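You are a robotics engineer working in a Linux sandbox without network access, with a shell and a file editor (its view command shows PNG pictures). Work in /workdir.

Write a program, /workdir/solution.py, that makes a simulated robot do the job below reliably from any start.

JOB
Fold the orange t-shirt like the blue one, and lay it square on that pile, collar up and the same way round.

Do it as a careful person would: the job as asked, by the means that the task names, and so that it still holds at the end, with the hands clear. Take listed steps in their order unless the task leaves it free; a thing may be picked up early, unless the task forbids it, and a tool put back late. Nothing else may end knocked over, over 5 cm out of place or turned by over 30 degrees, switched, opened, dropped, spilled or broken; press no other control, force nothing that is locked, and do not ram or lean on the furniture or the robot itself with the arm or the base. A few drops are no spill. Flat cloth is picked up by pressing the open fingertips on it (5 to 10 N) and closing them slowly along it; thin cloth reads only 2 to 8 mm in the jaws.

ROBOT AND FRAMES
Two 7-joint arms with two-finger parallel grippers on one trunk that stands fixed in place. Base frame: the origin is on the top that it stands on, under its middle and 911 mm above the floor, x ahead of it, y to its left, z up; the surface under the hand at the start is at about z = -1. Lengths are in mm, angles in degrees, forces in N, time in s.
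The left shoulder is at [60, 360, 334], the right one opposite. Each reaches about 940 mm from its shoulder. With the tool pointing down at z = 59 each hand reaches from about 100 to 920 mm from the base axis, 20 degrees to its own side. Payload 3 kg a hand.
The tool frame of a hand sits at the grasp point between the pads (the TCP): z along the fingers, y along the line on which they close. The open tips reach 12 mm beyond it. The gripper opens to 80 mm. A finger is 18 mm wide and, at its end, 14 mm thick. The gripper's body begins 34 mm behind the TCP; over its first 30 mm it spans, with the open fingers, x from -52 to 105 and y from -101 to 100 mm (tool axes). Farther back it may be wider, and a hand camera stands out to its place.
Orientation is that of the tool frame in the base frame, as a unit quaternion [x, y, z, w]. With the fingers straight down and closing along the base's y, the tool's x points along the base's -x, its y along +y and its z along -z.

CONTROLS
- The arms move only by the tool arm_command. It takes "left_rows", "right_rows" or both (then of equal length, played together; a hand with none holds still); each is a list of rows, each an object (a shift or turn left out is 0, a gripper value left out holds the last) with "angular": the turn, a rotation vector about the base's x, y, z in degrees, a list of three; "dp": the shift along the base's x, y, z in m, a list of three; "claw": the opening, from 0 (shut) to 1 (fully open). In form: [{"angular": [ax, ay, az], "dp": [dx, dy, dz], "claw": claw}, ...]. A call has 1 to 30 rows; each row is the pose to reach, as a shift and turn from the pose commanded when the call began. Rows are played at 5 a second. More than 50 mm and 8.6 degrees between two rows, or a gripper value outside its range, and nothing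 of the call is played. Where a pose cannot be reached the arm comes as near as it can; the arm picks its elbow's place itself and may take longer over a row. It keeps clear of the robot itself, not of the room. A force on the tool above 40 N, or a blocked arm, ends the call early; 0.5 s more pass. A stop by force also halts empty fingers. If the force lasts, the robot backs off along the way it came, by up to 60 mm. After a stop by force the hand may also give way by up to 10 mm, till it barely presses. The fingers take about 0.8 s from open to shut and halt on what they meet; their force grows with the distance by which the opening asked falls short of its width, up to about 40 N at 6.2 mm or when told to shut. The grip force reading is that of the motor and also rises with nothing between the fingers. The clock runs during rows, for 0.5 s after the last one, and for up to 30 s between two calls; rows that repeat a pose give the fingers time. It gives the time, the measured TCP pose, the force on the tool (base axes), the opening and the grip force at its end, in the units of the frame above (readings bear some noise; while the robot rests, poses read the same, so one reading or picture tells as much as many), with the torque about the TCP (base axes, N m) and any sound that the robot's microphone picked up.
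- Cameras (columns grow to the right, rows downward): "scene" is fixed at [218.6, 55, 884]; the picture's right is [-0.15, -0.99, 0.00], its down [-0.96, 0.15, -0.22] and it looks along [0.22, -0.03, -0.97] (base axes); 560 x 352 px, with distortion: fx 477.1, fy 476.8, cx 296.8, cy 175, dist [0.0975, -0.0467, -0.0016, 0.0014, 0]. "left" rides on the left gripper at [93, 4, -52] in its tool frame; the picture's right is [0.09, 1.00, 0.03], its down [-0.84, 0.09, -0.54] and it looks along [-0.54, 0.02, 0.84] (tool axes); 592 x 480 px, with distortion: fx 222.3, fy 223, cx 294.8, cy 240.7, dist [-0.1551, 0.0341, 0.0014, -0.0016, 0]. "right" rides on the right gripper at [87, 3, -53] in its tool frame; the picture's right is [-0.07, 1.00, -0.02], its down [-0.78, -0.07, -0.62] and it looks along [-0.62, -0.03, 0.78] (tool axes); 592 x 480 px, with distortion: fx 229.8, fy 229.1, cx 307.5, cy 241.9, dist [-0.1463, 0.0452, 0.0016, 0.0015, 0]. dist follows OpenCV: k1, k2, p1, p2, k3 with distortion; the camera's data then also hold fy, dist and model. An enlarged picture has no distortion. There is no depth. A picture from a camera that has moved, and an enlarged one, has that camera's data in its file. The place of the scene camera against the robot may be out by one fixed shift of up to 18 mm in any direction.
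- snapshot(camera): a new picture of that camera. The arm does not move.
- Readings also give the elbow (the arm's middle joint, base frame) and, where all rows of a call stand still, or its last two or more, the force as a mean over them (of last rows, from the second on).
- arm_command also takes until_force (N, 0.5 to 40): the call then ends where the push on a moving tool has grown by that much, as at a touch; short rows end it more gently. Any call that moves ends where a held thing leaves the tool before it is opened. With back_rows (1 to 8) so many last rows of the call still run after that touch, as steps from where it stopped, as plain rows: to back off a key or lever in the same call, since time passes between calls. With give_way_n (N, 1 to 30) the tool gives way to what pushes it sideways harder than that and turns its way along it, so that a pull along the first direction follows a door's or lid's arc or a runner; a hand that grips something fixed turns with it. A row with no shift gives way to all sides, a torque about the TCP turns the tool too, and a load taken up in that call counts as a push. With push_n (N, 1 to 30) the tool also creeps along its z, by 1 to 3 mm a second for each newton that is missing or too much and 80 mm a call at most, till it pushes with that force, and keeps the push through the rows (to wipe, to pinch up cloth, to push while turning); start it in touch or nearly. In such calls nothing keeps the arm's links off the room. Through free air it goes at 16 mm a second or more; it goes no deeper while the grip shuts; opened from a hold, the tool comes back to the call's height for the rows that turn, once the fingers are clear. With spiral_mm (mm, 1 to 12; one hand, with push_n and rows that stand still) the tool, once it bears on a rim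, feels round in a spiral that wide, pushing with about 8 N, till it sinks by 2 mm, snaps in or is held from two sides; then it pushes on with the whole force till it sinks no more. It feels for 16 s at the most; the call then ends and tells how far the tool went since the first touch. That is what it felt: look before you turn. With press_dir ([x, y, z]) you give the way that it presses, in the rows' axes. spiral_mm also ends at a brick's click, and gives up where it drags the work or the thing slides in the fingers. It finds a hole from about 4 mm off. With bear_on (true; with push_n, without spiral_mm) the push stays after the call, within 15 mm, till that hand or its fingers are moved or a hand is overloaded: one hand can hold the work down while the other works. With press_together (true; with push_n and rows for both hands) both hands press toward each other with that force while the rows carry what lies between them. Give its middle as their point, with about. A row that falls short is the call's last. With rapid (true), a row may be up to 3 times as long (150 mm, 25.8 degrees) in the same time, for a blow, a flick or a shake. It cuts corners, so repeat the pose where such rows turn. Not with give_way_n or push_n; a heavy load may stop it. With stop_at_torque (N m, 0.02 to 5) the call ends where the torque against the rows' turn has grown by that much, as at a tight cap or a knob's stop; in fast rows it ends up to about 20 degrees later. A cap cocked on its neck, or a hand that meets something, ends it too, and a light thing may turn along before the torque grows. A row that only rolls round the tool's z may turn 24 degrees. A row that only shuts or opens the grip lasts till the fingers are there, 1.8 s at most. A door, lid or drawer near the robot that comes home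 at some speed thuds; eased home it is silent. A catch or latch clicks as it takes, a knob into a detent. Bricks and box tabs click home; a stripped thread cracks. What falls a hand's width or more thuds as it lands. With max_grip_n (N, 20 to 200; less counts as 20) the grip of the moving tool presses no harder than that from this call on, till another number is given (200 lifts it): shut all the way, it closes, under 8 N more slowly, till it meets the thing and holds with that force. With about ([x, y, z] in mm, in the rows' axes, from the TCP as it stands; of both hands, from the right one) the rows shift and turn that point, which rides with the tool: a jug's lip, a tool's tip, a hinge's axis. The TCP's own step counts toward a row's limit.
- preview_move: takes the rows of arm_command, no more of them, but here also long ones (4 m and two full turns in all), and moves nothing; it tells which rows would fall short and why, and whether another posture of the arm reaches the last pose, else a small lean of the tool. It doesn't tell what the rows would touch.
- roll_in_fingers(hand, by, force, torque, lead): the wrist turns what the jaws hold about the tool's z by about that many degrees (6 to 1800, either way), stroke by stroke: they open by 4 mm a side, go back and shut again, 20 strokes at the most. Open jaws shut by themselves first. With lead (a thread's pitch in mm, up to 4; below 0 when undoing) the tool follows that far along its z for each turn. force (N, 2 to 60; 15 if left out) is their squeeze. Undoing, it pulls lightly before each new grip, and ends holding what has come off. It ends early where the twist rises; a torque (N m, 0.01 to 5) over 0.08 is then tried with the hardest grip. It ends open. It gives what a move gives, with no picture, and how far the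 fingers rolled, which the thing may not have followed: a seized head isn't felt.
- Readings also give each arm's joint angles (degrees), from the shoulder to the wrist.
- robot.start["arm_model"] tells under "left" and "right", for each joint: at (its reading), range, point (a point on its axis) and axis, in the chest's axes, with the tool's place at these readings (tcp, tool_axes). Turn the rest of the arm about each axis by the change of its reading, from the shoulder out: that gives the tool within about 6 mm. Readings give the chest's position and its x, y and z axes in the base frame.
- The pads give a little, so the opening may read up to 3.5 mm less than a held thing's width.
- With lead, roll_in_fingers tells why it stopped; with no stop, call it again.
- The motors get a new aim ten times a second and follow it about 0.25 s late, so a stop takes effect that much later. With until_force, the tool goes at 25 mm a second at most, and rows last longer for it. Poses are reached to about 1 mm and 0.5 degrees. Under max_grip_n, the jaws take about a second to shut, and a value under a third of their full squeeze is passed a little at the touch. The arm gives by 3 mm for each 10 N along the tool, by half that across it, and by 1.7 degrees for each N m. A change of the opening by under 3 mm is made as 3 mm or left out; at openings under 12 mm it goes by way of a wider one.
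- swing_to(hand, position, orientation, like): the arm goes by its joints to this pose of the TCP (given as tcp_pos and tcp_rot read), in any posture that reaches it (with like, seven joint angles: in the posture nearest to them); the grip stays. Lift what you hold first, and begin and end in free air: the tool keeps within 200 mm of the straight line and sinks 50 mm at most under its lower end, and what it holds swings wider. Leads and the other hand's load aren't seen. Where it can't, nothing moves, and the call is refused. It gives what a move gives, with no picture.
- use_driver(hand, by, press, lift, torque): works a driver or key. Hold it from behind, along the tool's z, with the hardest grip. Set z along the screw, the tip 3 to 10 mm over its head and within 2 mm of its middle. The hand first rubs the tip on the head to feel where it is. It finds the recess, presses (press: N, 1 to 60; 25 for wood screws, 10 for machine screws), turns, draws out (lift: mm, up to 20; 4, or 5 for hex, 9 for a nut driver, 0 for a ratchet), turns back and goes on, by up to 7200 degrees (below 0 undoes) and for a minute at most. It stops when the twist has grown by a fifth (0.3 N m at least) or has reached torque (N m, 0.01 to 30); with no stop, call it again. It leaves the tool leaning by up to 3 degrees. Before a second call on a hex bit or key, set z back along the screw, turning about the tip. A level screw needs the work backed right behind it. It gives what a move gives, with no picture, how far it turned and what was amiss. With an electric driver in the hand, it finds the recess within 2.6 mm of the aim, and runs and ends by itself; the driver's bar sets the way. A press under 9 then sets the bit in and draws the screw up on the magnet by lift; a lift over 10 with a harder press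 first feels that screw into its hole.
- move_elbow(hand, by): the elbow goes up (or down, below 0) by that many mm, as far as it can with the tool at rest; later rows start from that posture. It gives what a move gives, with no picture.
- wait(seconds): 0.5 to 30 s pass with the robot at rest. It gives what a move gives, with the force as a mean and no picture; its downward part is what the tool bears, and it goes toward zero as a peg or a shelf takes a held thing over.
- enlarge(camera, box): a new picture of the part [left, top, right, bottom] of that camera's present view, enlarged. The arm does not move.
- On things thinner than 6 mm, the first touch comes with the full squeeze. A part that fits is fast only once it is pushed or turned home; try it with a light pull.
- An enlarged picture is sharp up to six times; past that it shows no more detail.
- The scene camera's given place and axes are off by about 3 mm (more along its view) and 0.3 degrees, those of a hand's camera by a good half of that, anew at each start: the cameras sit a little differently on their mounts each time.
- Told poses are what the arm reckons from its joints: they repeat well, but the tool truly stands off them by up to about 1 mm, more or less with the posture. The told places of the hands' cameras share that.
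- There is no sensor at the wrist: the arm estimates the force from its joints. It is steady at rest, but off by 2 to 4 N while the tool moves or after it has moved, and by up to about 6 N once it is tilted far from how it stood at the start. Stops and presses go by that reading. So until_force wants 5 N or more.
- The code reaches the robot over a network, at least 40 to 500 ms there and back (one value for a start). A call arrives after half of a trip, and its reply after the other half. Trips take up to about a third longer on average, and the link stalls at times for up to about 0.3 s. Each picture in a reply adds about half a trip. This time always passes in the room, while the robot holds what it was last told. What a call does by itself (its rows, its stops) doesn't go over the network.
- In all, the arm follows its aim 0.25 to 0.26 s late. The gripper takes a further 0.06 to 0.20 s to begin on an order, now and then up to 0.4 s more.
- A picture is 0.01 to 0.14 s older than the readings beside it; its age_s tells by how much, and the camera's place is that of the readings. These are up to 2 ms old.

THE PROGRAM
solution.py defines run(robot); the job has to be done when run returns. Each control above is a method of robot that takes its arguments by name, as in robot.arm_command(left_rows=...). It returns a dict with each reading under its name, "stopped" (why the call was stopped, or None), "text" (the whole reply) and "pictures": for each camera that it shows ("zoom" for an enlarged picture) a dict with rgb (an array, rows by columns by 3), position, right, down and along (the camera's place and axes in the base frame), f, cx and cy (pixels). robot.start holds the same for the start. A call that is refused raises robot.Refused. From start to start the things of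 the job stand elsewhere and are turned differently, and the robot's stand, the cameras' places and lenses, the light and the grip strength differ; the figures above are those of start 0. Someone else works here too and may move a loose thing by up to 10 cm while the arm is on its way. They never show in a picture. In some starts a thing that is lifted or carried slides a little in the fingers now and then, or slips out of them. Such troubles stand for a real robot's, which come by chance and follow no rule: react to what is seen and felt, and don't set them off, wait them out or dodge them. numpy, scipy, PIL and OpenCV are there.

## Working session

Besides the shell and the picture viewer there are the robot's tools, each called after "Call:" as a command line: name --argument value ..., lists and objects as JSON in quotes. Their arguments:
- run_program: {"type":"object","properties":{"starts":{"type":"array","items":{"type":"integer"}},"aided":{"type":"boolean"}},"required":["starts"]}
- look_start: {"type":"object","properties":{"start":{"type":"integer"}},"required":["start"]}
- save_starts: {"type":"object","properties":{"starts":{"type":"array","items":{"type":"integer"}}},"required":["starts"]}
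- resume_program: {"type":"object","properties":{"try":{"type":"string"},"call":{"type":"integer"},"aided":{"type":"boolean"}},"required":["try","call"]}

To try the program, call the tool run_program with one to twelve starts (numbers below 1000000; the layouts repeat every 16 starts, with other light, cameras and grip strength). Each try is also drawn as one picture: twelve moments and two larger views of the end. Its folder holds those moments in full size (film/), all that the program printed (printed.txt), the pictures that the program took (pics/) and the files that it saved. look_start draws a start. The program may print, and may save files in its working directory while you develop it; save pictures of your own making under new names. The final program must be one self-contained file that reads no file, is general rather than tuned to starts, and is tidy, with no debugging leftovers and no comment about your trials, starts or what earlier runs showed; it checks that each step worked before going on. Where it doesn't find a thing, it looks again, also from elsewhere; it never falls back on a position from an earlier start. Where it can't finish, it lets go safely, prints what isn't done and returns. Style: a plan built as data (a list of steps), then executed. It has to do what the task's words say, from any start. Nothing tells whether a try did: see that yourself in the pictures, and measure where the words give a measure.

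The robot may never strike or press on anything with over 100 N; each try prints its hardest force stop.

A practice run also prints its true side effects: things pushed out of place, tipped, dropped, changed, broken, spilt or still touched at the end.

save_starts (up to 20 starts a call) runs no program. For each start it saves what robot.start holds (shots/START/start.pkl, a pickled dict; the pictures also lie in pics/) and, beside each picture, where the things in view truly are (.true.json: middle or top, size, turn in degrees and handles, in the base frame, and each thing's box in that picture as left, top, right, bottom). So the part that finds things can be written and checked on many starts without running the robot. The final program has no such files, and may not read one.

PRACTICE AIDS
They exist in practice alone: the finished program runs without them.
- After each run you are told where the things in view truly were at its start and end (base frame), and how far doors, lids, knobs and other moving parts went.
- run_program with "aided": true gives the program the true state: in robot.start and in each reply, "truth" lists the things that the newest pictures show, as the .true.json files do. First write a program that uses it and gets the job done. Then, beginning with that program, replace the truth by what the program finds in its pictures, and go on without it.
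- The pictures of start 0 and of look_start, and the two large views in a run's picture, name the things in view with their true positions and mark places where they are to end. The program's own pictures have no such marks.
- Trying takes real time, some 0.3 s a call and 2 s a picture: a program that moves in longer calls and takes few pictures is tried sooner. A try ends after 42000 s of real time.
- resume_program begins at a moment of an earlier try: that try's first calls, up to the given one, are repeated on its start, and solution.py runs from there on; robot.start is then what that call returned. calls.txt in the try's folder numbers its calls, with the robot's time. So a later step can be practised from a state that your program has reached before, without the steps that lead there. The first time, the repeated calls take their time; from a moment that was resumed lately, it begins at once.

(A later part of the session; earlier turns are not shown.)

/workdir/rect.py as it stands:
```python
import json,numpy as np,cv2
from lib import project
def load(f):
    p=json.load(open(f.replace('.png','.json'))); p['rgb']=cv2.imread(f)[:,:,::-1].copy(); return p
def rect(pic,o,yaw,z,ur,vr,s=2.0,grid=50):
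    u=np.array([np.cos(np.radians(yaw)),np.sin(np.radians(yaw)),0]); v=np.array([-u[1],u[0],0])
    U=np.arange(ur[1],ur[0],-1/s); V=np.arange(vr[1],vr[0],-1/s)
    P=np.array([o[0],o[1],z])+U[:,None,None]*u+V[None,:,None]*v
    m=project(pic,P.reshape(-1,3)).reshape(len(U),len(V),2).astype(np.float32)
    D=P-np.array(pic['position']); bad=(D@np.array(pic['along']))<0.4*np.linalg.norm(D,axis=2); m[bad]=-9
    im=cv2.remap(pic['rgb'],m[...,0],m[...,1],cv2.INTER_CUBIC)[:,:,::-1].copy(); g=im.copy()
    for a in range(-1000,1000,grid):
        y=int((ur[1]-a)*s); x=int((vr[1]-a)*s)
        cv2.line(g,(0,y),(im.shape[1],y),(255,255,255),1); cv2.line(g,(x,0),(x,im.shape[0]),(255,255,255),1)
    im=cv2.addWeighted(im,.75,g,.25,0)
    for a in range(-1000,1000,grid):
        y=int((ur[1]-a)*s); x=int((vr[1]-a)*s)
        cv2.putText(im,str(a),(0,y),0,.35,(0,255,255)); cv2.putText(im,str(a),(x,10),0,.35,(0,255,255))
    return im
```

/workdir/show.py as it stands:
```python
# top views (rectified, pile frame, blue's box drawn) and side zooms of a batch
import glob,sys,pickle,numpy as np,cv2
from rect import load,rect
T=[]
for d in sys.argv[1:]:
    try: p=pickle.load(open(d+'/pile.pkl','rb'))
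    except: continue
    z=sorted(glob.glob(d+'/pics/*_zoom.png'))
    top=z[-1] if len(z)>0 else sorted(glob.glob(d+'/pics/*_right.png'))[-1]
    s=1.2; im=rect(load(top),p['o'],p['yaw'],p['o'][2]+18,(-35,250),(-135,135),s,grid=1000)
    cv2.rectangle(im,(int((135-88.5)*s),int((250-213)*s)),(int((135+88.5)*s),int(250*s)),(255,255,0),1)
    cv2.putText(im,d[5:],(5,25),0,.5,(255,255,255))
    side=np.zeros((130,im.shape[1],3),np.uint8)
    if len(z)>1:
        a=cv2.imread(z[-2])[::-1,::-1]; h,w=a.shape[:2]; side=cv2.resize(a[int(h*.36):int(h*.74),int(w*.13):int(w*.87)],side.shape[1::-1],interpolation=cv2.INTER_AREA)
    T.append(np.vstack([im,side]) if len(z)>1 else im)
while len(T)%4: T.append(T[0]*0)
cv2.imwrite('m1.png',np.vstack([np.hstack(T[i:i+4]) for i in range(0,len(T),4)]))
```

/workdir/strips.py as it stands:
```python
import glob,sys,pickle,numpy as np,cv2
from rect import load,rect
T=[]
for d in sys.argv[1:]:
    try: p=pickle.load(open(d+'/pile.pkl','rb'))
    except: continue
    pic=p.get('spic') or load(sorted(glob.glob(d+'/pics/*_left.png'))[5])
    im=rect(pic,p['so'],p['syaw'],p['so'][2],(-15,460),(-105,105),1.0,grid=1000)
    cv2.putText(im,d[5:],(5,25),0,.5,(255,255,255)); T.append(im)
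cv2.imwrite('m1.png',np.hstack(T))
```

Call:
run_program --starts '[160,162,163,166,168,169,170,171,173,174,175]'

```text
start 160: the program ran to its end; ended at 130 s after 59 calls; force stops 0; side effects: none; picture: runs/032_start160/film.png
truly, at the start (base frame, mm): orange t-shirt middle [419.0, 2.0, 1.0], its own corners (two of the hem, then the upper outer ends) [[226.0, 212.0, 1.0], [158.0, -114.0, 1.0], [479.0, -269.0, 2.0], [582.0, 225.0, 2.0]], the middle of its top edge [617.0, -40.0, 1.0], 100% lying open; cider vinegar bottle middle [799.0, -216.0, 106.0], turned 175.0 degrees; splint basket middle [729.0, 423.0, 42.0], turned -102.0 degrees; coffee strainer middle [854.0, 162.0, 21.0], turned 10.0 degrees
truly, at the end (base frame, mm): orange t-shirt middle [292.0, -360.0, 57.0], its own corners (two of the hem, then the upper outer ends) [[401.0, -389.0, 54.0], [374.0, -423.0, 61.0], [361.0, -333.0, 62.0], [280.0, -441.0, 58.0]], the middle of its top edge [395.0, -401.0, 55.0], 25% lying open; folded blue t-shirt middle [307.0, -363.0, 35.0]; folded yellow t-shirt middle [301.0, -367.0, 16.0]; linen board middle [306.0, -367.0, 3.0], turned -118.0 degrees; splint basket middle [729.0, 423.0, 42.0], turned -102.0 degrees
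truly, parts that move: peninsula drawer slides from 0 (shut) to 382 (open) mm: -0 at the start, -0 to -0 on the way, -0 at the end
The orange t-shirt lies folded on the pile.

start 162: the program ran to its end; ended at 117 s after 59 calls; force stops 0; side effects: none; picture: runs/032_start162/film.png
truly, at the start (base frame, mm): orange t-shirt middle [533.0, 180.0, 0.0], its own corners (two of the hem, then the upper outer ends) [[271.0, 294.0, -1.0], [342.0, -30.0, 5.0], [698.0, -42.0, 0.0], [591.0, 451.0, 0.0]], the middle of its top edge [731.0, 223.0, -1.0], 100% lying open; splint basket middle [598.0, 645.0, 40.0], turned -71.0 degrees; nutmeg shaker middle [1017.0, 82.0, 43.0], turned -82.0 degrees
truly, at the end (base frame, mm): orange t-shirt middle [305.0, -168.0, 56.0], its own corners (two of the hem, then the upper outer ends) [[386.0, -99.0, 52.0], [414.0, -150.0, 50.0], [315.0, -96.0, 68.0], [386.0, -177.0, 55.0]], the middle of its top edge [400.0, -117.0, 53.0], 26% lying open; folded blue t-shirt middle [311.0, -174.0, 33.0]; folded yellow t-shirt middle [310.0, -182.0, 14.0]; linen board middle [313.0, -178.0, 1.0], turned -64.0 degrees
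truly, parts that move: peninsula drawer slides from 0 (shut) to 382 (open) mm: -0 at the start, -0 to -0 on the way, -0 at the end
The orange t-shirt lies folded on the pile.

start 163: the program ran to its end; ended at 94 s after 51 calls; force stops 0; side effects: none; picture: runs/032_start163/film.png
truly, at the start (base frame, mm): orange t-shirt middle [490.0, 261.0, -6.0], its own corners (two of the hem, then the upper outer ends) [[224.0, 365.0, -6.0], [306.0, 42.0, -6.0], [662.0, 44.0, -5.0], [539.0, 533.0, -5.0]], the middle of its top edge [686.0, 310.0, -6.0], 100% lying open; splint basket middle [484.0, 674.0, 35.0], turned -54.0 degrees; spreader disc middle [706.0, 489.0, 2.0], turned -30.0 degrees; folded blue t-shirt middle [452.0, -212.0, 30.0]; cider vinegar bottle middle [923.0, 273.0, 99.0], turned -164.0 degrees; coffee strainer middle [772.0, 604.0, 14.0], turned -30.0 degrees; folded yellow t-shirt middle [448.0, -220.0, 10.0]; linen board middle [452.0, -216.0, -4.0], turned -77.0 degrees
truly, at the end (base frame, mm): orange t-shirt middle [439.0, -213.0, 51.0], its own corners (two of the hem, then the upper outer ends) [[532.0, -149.0, 50.0], [548.0, -208.0, 49.0], [443.0, -142.0, 52.0], [499.0, -255.0, 49.0]], the middle of its top edge [550.0, -195.0, 50.0], 26% lying open; folded blue t-shirt middle [452.0, -212.0, 29.0]; folded yellow t-shirt middle [448.0, -220.0, 10.0]; linen board middle [452.0, -216.0, -4.0], turned -77.0 degrees
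truly, parts that move: peninsula drawer slides from 0 (shut) to 382 (open) mm: -0 at the start, -0 to -0 on the way, -0 at the end
The orange t-shirt lies folded on the pile.

start 166: the program ran to its end; ended at 149 s after 67 calls; force stops 0; side effects: none; picture: runs/032_start166/film.png
truly, at the start (base frame, mm): orange t-shirt middle [435.0, 202.0, -4.0], its own corners (two of the hem, then the upper outer ends) [[196.0, 358.0, -4.0], [211.0, 26.0, -4.0], [560.0, -45.0, -3.0], [538.0, 459.0, -4.0]], the middle of its top edge [637.0, 211.0, -4.0], 100% lying open; splint basket middle [459.0, 671.0, 36.0], turned -70.0 degrees; folded blue t-shirt middle [385.0, -180.0, 31.0]; folded yellow t-shirt middle [379.0, -186.0, 12.0]; linen board middle [383.0, -184.0, -2.0], turned -88.0 degrees
truly, at the end (base frame, mm): orange t-shirt middle [377.0, -179.0, 53.0], its own corners (two of the hem, then the upper outer ends) [[484.0, -146.0, 49.0], [481.0, -194.0, 62.0], [417.0, -115.0, 64.0], [443.0, -206.0, 55.0]], the middle of its top edge [484.0, -185.0, 66.0], 25% lying open; folded blue t-shirt middle [384.0, -180.0, 30.0]; folded yellow t-shirt middle [379.0, -186.0, 11.0]; linen board middle [383.0, -184.0, -2.0], turned -88.0 degrees; spreader disc middle [752.0, 316.0, 4.0], turned 7.0 degrees
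truly, parts that move: peninsula drawer slides from 0 (shut) to 382 (open) mm: 44.4 at the start, 44.4 to 44.4 on the way, 44.4 at the end
The orange t-shirt lies folded on the pile.

start 168: the program ran to its end; ended at 117 s after 51 calls; force stops 0; side effects: none; picture: runs/032_start168/film.png
truly, at the start (base frame, mm): orange t-shirt middle [446.0, 263.0, -7.0], its own corners (two of the hem, then the upper outer ends) [[172.0, 345.0, -7.0], [281.0, 30.0, -7.0], [636.0, 62.0, -6.0], [472.0, 539.0, -6.0]], the middle of its top edge [637.0, 329.0, -7.0], 100% lying open; splint basket middle [451.0, 669.0, 34.0], turned -91.0 degrees; folded blue t-shirt middle [423.0, -164.0, 29.0]; cider vinegar bottle middle [900.0, 139.0, 98.0], turned -178.0 degrees; folded yellow t-shirt middle [419.0, -171.0, 9.0]; linen board middle [423.0, -168.0, -5.0], turned -80.0 degrees
truly, at the end (base frame, mm): orange t-shirt middle [412.0, -161.0, 49.0], its own corners (two of the hem, then the upper outer ends) [[514.0, -116.0, 50.0], [520.0, -166.0, 52.0], [424.0, -93.0, 52.0], [461.0, -220.0, 50.0]], the middle of its top edge [520.0, -134.0, 52.0], 26% lying open; folded blue t-shirt middle [423.0, -164.0, 27.0]; folded yellow t-shirt middle [419.0, -171.0, 8.0]; linen board middle [423.0, -168.0, -5.0], turned -80.0 degrees
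truly, parts that move: peninsula drawer slides from 0 (shut) to 382 (open) mm: -0 at the start, -0 to -0 on the way, -0 at the end
The orange t-shirt lies folded on the pile.

start 169: the program ran to its end; ended at 108 s after 51 calls; force stops 0; side effects: none; picture: runs/032_start169/film.png
truly, at the start (base frame, mm): orange t-shirt middle [519.0, 161.0, -1.0], its own corners (two of the hem, then the upper outer ends) [[299.0, 343.0, -2.0], [276.0, 11.0, -1.0], [616.0, -99.0, -1.0], [650.0, 405.0, -1.0]], the middle of its top edge [721.0, 147.0, -2.0], 100% lying open; splint basket middle [557.0, 637.0, 39.0], turned -67.0 degrees; black olives can middle [949.0, 65.0, 51.0], turned -53.0 degrees; spreader disc middle [843.0, 298.0, 6.0], turned -19.0 degrees; percolator lid middle [963.0, 266.0, 20.0], turned -19.0 degrees
truly, at the end (base frame, mm): orange t-shirt middle [308.0, -219.0, 54.0], its own corners (two of the hem, then the upper outer ends) [[415.0, -237.0, 52.0], [396.0, -276.0, 53.0], [359.0, -170.0, 58.0], [345.0, -253.0, 51.0]], the middle of its top edge [415.0, -255.0, 52.0], 26% lying open; folded blue t-shirt middle [319.0, -224.0, 32.0]; linen board middle [317.0, -227.0, 0.0], turned -114.0 degrees
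truly, parts that move: peninsula drawer slides from 0 (shut) to 382 (open) mm: -0 at the start, -0 to -0 on the way, -0 at the end
The orange t-shirt lies folded on the pile.

start 170: the program ran to its end; ended at 111 s after 51 calls; force stops 0; side effects: none; picture: runs/032_start170/film.png
truly, at the start (base frame, mm): orange t-shirt middle [456.0, 167.0, 0.0], its own corners (two of the hem, then the upper outer ends) [[266.0, 380.0, -1.0], [193.0, 56.0, 0.0], [510.0, -104.0, 1.0], [623.0, 387.0, 0.0]], the middle of its top edge [653.0, 122.0, -1.0], 100% lying open; splint basket middle [579.0, 583.0, 40.0], turned -95.0 degrees; nutmeg shaker middle [301.0, 581.0, 44.0], turned 72.0 degrees; corn relish jar middle [886.0, -1.0, 59.0], turned -154.0 degrees; folded blue t-shirt middle [376.0, -193.0, 35.0]; folded yellow t-shirt middle [372.0, -200.0, 15.0]; linen board middle [376.0, -197.0, 2.0], turned -78.0 degrees
truly, at the end (base frame, mm): orange t-shirt middle [360.0, -195.0, 55.0], its own corners (two of the hem, then the upper outer ends) [[456.0, -144.0, 53.0], [474.0, -198.0, 59.0], [372.0, -126.0, 58.0], [420.0, -244.0, 56.0]], the middle of its top edge [466.0, -169.0, 57.0], 26% lying open; folded blue t-shirt middle [376.0, -193.0, 33.0]; linen board middle [376.0, -197.0, 2.0], turned -78.0 degrees
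truly, parts that move: peninsula drawer slides from 0 (shut) to 382 (open) mm: 40 at the start, 40 to 40 on the way, 40 at the end
The orange t-shirt lies folded on the pile.

start 171: the program ran to its end; ended at 170 s after 74 calls; force stops 0; side effects: none; picture: runs/032_start171/film.png
truly, at the start (base frame, mm): orange t-shirt middle [463.0, 176.0, 2.0], its own corners (two of the hem, then the upper outer ends) [[200.0, 285.0, 1.0], [275.0, -39.0, 2.0], [632.0, -44.0, 2.0], [517.0, 447.0, 7.0]], the middle of its top edge [660.0, 222.0, 1.0], 100% lying open; splint basket middle [605.0, 577.0, 42.0], turned -80.0 degrees; cider vinegar bottle middle [900.0, 16.0, 106.0], turned -67.0 degrees; coffee strainer middle [819.0, 359.0, 21.0], turned 33.0 degrees; spreader disc middle [892.0, 248.0, 9.0], turned 33.0 degrees
truly, at the end (base frame, mm): orange t-shirt middle [309.0, -237.0, 56.0], its own corners (two of the hem, then the upper outer ends) [[415.0, -207.0, 55.0], [412.0, -267.0, 57.0], [354.0, -190.0, 60.0], [348.0, -288.0, 56.0]], the middle of its top edge [420.0, -235.0, 55.0], 28% lying open; folded blue t-shirt middle [319.0, -235.0, 35.0]; folded yellow t-shirt middle [314.0, -241.0, 17.0]; linen board middle [318.0, -239.0, 3.0], turned -92.0 degrees
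truly, parts that move: peninsula drawer slides from 0 (shut) to 382 (open) mm: 59 at the start, 59 to 59 on the way, 59 at the end
Could not square up its sides: the left hand ended 38 mm short of its place.
Not done: square up its sides; confirm that it lies square on the pile.

start 173: the program ran to its end; ended at 113 s after 51 calls; force stops 0; side effects: none; picture: runs/032_start173/film.png
truly, at the start (base frame, mm): orange t-shirt middle [487.0, 278.0, 0.0], its own corners (two of the hem, then the upper outer ends) [[253.0, 441.0, -1.0], [258.0, 108.0, 0.0], [605.0, 28.0, 0.0], [598.0, 532.0, 0.0]], the middle of its top edge [690.0, 281.0, -1.0], 100% lying open; splint basket middle [458.0, 649.0, 40.0], turned -81.0 degrees; nutmeg shaker middle [930.0, 135.0, 44.0], turned -108.0 degrees; folded blue t-shirt middle [320.0, -128.0, 35.0]; folded yellow t-shirt middle [316.0, -136.0, 15.0]; linen board middle [319.0, -133.0, 2.0], turned -78.0 degrees
truly, at the end (base frame, mm): orange t-shirt middle [310.0, -132.0, 56.0], its own corners (two of the hem, then the upper outer ends) [[405.0, -93.0, 54.0], [418.0, -132.0, 54.0], [324.0, -76.0, 57.0], [368.0, -127.0, 55.0]], the middle of its top edge [423.0, -117.0, 52.0], 25% lying open; folded blue t-shirt middle [319.0, -128.0, 34.0]; folded yellow t-shirt middle [315.0, -136.0, 15.0]; linen board middle [319.0, -133.0, 2.0], turned -78.0 degrees
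truly, parts that move: peninsula drawer slides from 0 (shut) to 382 (open) mm: -0 at the start, -0 to -0 on the way, -0 at the end
The orange t-shirt lies folded on the pile.

start 174: the program ran to its end; ended at 98 s after 51 calls; force stops 0; side effects: none; picture: runs/032_start174/film.png
truly, at the start (base frame, mm): orange t-shirt middle [533.0, 75.0, 2.0], its own corners (two of the hem, then the upper outer ends) [[389.0, 322.0, 1.0], [253.0, 18.0, 2.0], [535.0, -202.0, 2.0], [740.0, 259.0, 2.0]], the middle of its top edge [718.0, -7.0, 1.0], 100% lying open; folded blue t-shirt middle [304.0, -207.0, 37.0]; folded yellow t-shirt middle [296.0, -211.0, 18.0]; linen board middle [301.0, -210.0, 4.0], turned -114.0 degrees; splint basket middle [745.0, 512.0, 42.0], turned -79.0 degrees; nutmeg shaker middle [279.0, 523.0, 46.0], turned -121.0 degrees
truly, at the end (base frame, mm): orange t-shirt middle [293.0, -203.0, 58.0], its own corners (two of the hem, then the upper outer ends) [[410.0, -212.0, 52.0], [376.0, -264.0, 54.0], [348.0, -145.0, 65.0], [326.0, -271.0, 64.0]], the middle of its top edge [397.0, -240.0, 53.0], 26% lying open; folded blue t-shirt middle [303.0, -207.0, 36.0]; linen board middle [301.0, -210.0, 4.0], turned -114.0 degrees
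The orange t-shirt lies folded on the pile.

start 175: the program ran to its end; ended at 161 s after 67 calls; force stops 0; side effects: none; picture: runs/032_start175/film.png
truly, at the start (base frame, mm): orange t-shirt middle [435.0, 119.0, -5.0], its own corners (two of the hem, then the upper outer ends) [[262.0, 345.0, -5.0], [165.0, 27.0, -5.0], [472.0, -156.0, -4.0], [618.0, 327.0, -4.0]], the middle of its top edge [629.0, 60.0, -5.0], 100% lying open; corn relish jar middle [840.0, -92.0, 54.0], turned 176.0 degrees; splint basket middle [688.0, 488.0, 36.0], turned -96.0 degrees; spreader disc middle [860.0, 102.0, 3.0], turned -8.0 degrees; nutmeg shaker middle [876.0, 355.0, 39.0], turned 156.0 degrees
truly, at the end (base frame, mm): orange t-shirt middle [307.0, -304.0, 51.0], its own corners (two of the hem, then the upper outer ends) [[409.0, -266.0, 51.0], [411.0, -318.0, 55.0], [371.0, -262.0, 59.0], [372.0, -328.0, 53.0]], the middle of its top edge [411.0, -299.0, 56.0], 26% lying open; folded blue t-shirt middle [315.0, -299.0, 28.0]; folded yellow t-shirt middle [310.0, -305.0, 10.0]; linen board middle [315.0, -303.0, -3.0], turned -87.0 degrees
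truly, parts that move: peninsula drawer slides from 0 (shut) to 382 (open) mm: 27.6 at the start, 27.6 to 27.6 on the way, 27.6 at the end
The orange t-shirt lies folded on the pile.
```

```bash
cd /workdir && for d in runs/032*; do echo $d; grep -E '^@(measure |packet|FAIL|lay)' $d/log.txt | cut -c1-130 | uniq; grep -c 'other arm' $d/log.txt; done; python3 strips.py runs/032*; cp m1.png m2.png; python3 show.py runs/032*
```

```text
runs/032_start160
@measure table -7.5 pile [212, -318, 41] W 178.0 L 213 touch False span 519
@lay [57, 57, 38]
@packet edges [[-9, -16], [5, -1]] size (230, 195) pile (217, 181) bulge [9, 8]
@packet edges [[-9, -9], [5, -2]] size (231, 188) pile (217, 181) bulge [6, 5]
@packet edges [[-9, -9], [6, 0]] size (230, 190) pile (217, 181) bulge [5, 9]
0
runs/032_start162
@measure table -1.6 pile [217, -221, 39] W 175.0 L 211 touch False span 517
@lay [42, 35, 20]
@packet edges [[-4, 3], [9, 18]] size (227, 194) pile (214, 179) bulge [4, 10]
@packet edges [[-4, 3], [10, 7]] size (229, 183) pile (214, 179) bulge [3, 4]
@packet edges [[-5, 3], [10, 7]] size (230, 183) pile (214, 179) bulge [4, 5]
0
runs/032_start163
@measure table -11.5 pile [345, -239, 40] W 175.0 L 211 touch False span 518
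@lay [34, 35, 0]
@packet edges [[-12, -2], [9, 4]] size (233, 185) pile (213, 179) bulge [3, 3]
@packet edges [[-12, -3], [9, 4]] size (233, 186) pile (213, 179) bulge [3, 3]
0
runs/032_start166
@measure table -6.3 pile [277, -184, 38] W 174.0 L 212 touch False span 519
@lay [39, 35, 12]
@packet edges [[-6, -17], [9, 8]] size (230, 204) pile (215, 180) bulge [11, 7]
@packet edges [[-6, -15], [9, 4]] size (229, 198) pile (215, 180) bulge [11, 4]
@packet edges [[-5, -6], [8, 2]] size (228, 187) pile (215, 180) bulge [6, 2]
@packet edges [[-5, -5], [8, 2]] size (229, 187) pile (215, 180) bulge [6, 2]
0
runs/032_start168
@measure table -9.9 pile [316, -186, 35] W 176.0 L 212 touch False span 519
@lay [34, 35, 0]
@packet edges [[-5, -2], [11, 6]] size (232, 188) pile (215, 181) bulge [7, 4]
@packet edges [[-5, -2], [11, 6]] size (231, 188) pile (215, 181) bulge [6, 3]
0
runs/032_start169
@measure table -2.6 pile [218, -183, 36] W 179.0 L 215 touch False span 519
@lay [57, 57, 38]
@packet edges [[-7, 2], [8, 1]] size (234, 183) pile (218, 184) bulge [2, 5]
@packet edges [[-6, 2], [8, 1]] size (233, 183) pile (218, 184) bulge [2, 5]
0
runs/032_start170
@measure table -8.7 pile [268, -219, 41] W 178.0 L 215 touch False span 517
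@lay [40, 35, 14]
@packet edges [[-8, -2], [2, 5]] size (228, 190) pile (218, 182) bulge [5, 8]
@packet edges [[-8, -2], [2, 6]] size (227, 190) pile (218, 182) bulge [4, 9]
0
runs/032_start171
@measure table -3.7 pile [211, -236, 42] W 176.0 L 213 touch True span 520
@lay [51, 46, 32]
@packet edges [[-8, -16], [9, 8]] size (232, 204) pile (215, 180) bulge [5, 5]
@FAIL square_up OutOfReach('the left hand ended 38 mm short of its place')
1
runs/032_start173
@measure table 0.5 pile [213, -155, 40] W 175.0 L 211 touch False span 515
@lay [42, 35, 18]
@packet edges [[-6, -9], [12, -5]] size (231, 183) pile (215, 179) bulge [7, 6]
@packet edges [[-6, -9], [12, -6]] size (231, 183) pile (215, 179) bulge [7, 6]
0
runs/032_start174
@measure table -0.2 pile [204, -165, 43] W 176.0 L 215 touch False span 515
@lay [59, 60, 40]
@packet edges [[-7, -4], [4, 4]] size (228, 190) pile (217, 182) bulge [6, 8]
@packet edges [[-7, -5], [3, 4]] size (227, 190) pile (217, 182) bulge [6, 8]
0
runs/032_start175
@measure table -10.0 pile [206, -307, 33] W 177.0 L 214 touch False span 519
@lay [51, 46, 32]
@packet edges [[-8, -27], [5, 7]] size (230, 215) pile (216, 182) bulge [16, 8]
@packet edges [[-8, -22], [5, 4]] size (229, 207) pile (216, 182) bulge [11, 5]
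@packet edges [[-8, -14], [6, -2]] size (230, 194) pile (216, 182) bulge [5, 0]
@packet edges [[-8, -14], [6, -2]] size (230, 194) pile (216, 182) bulge [6, 2]
0
```

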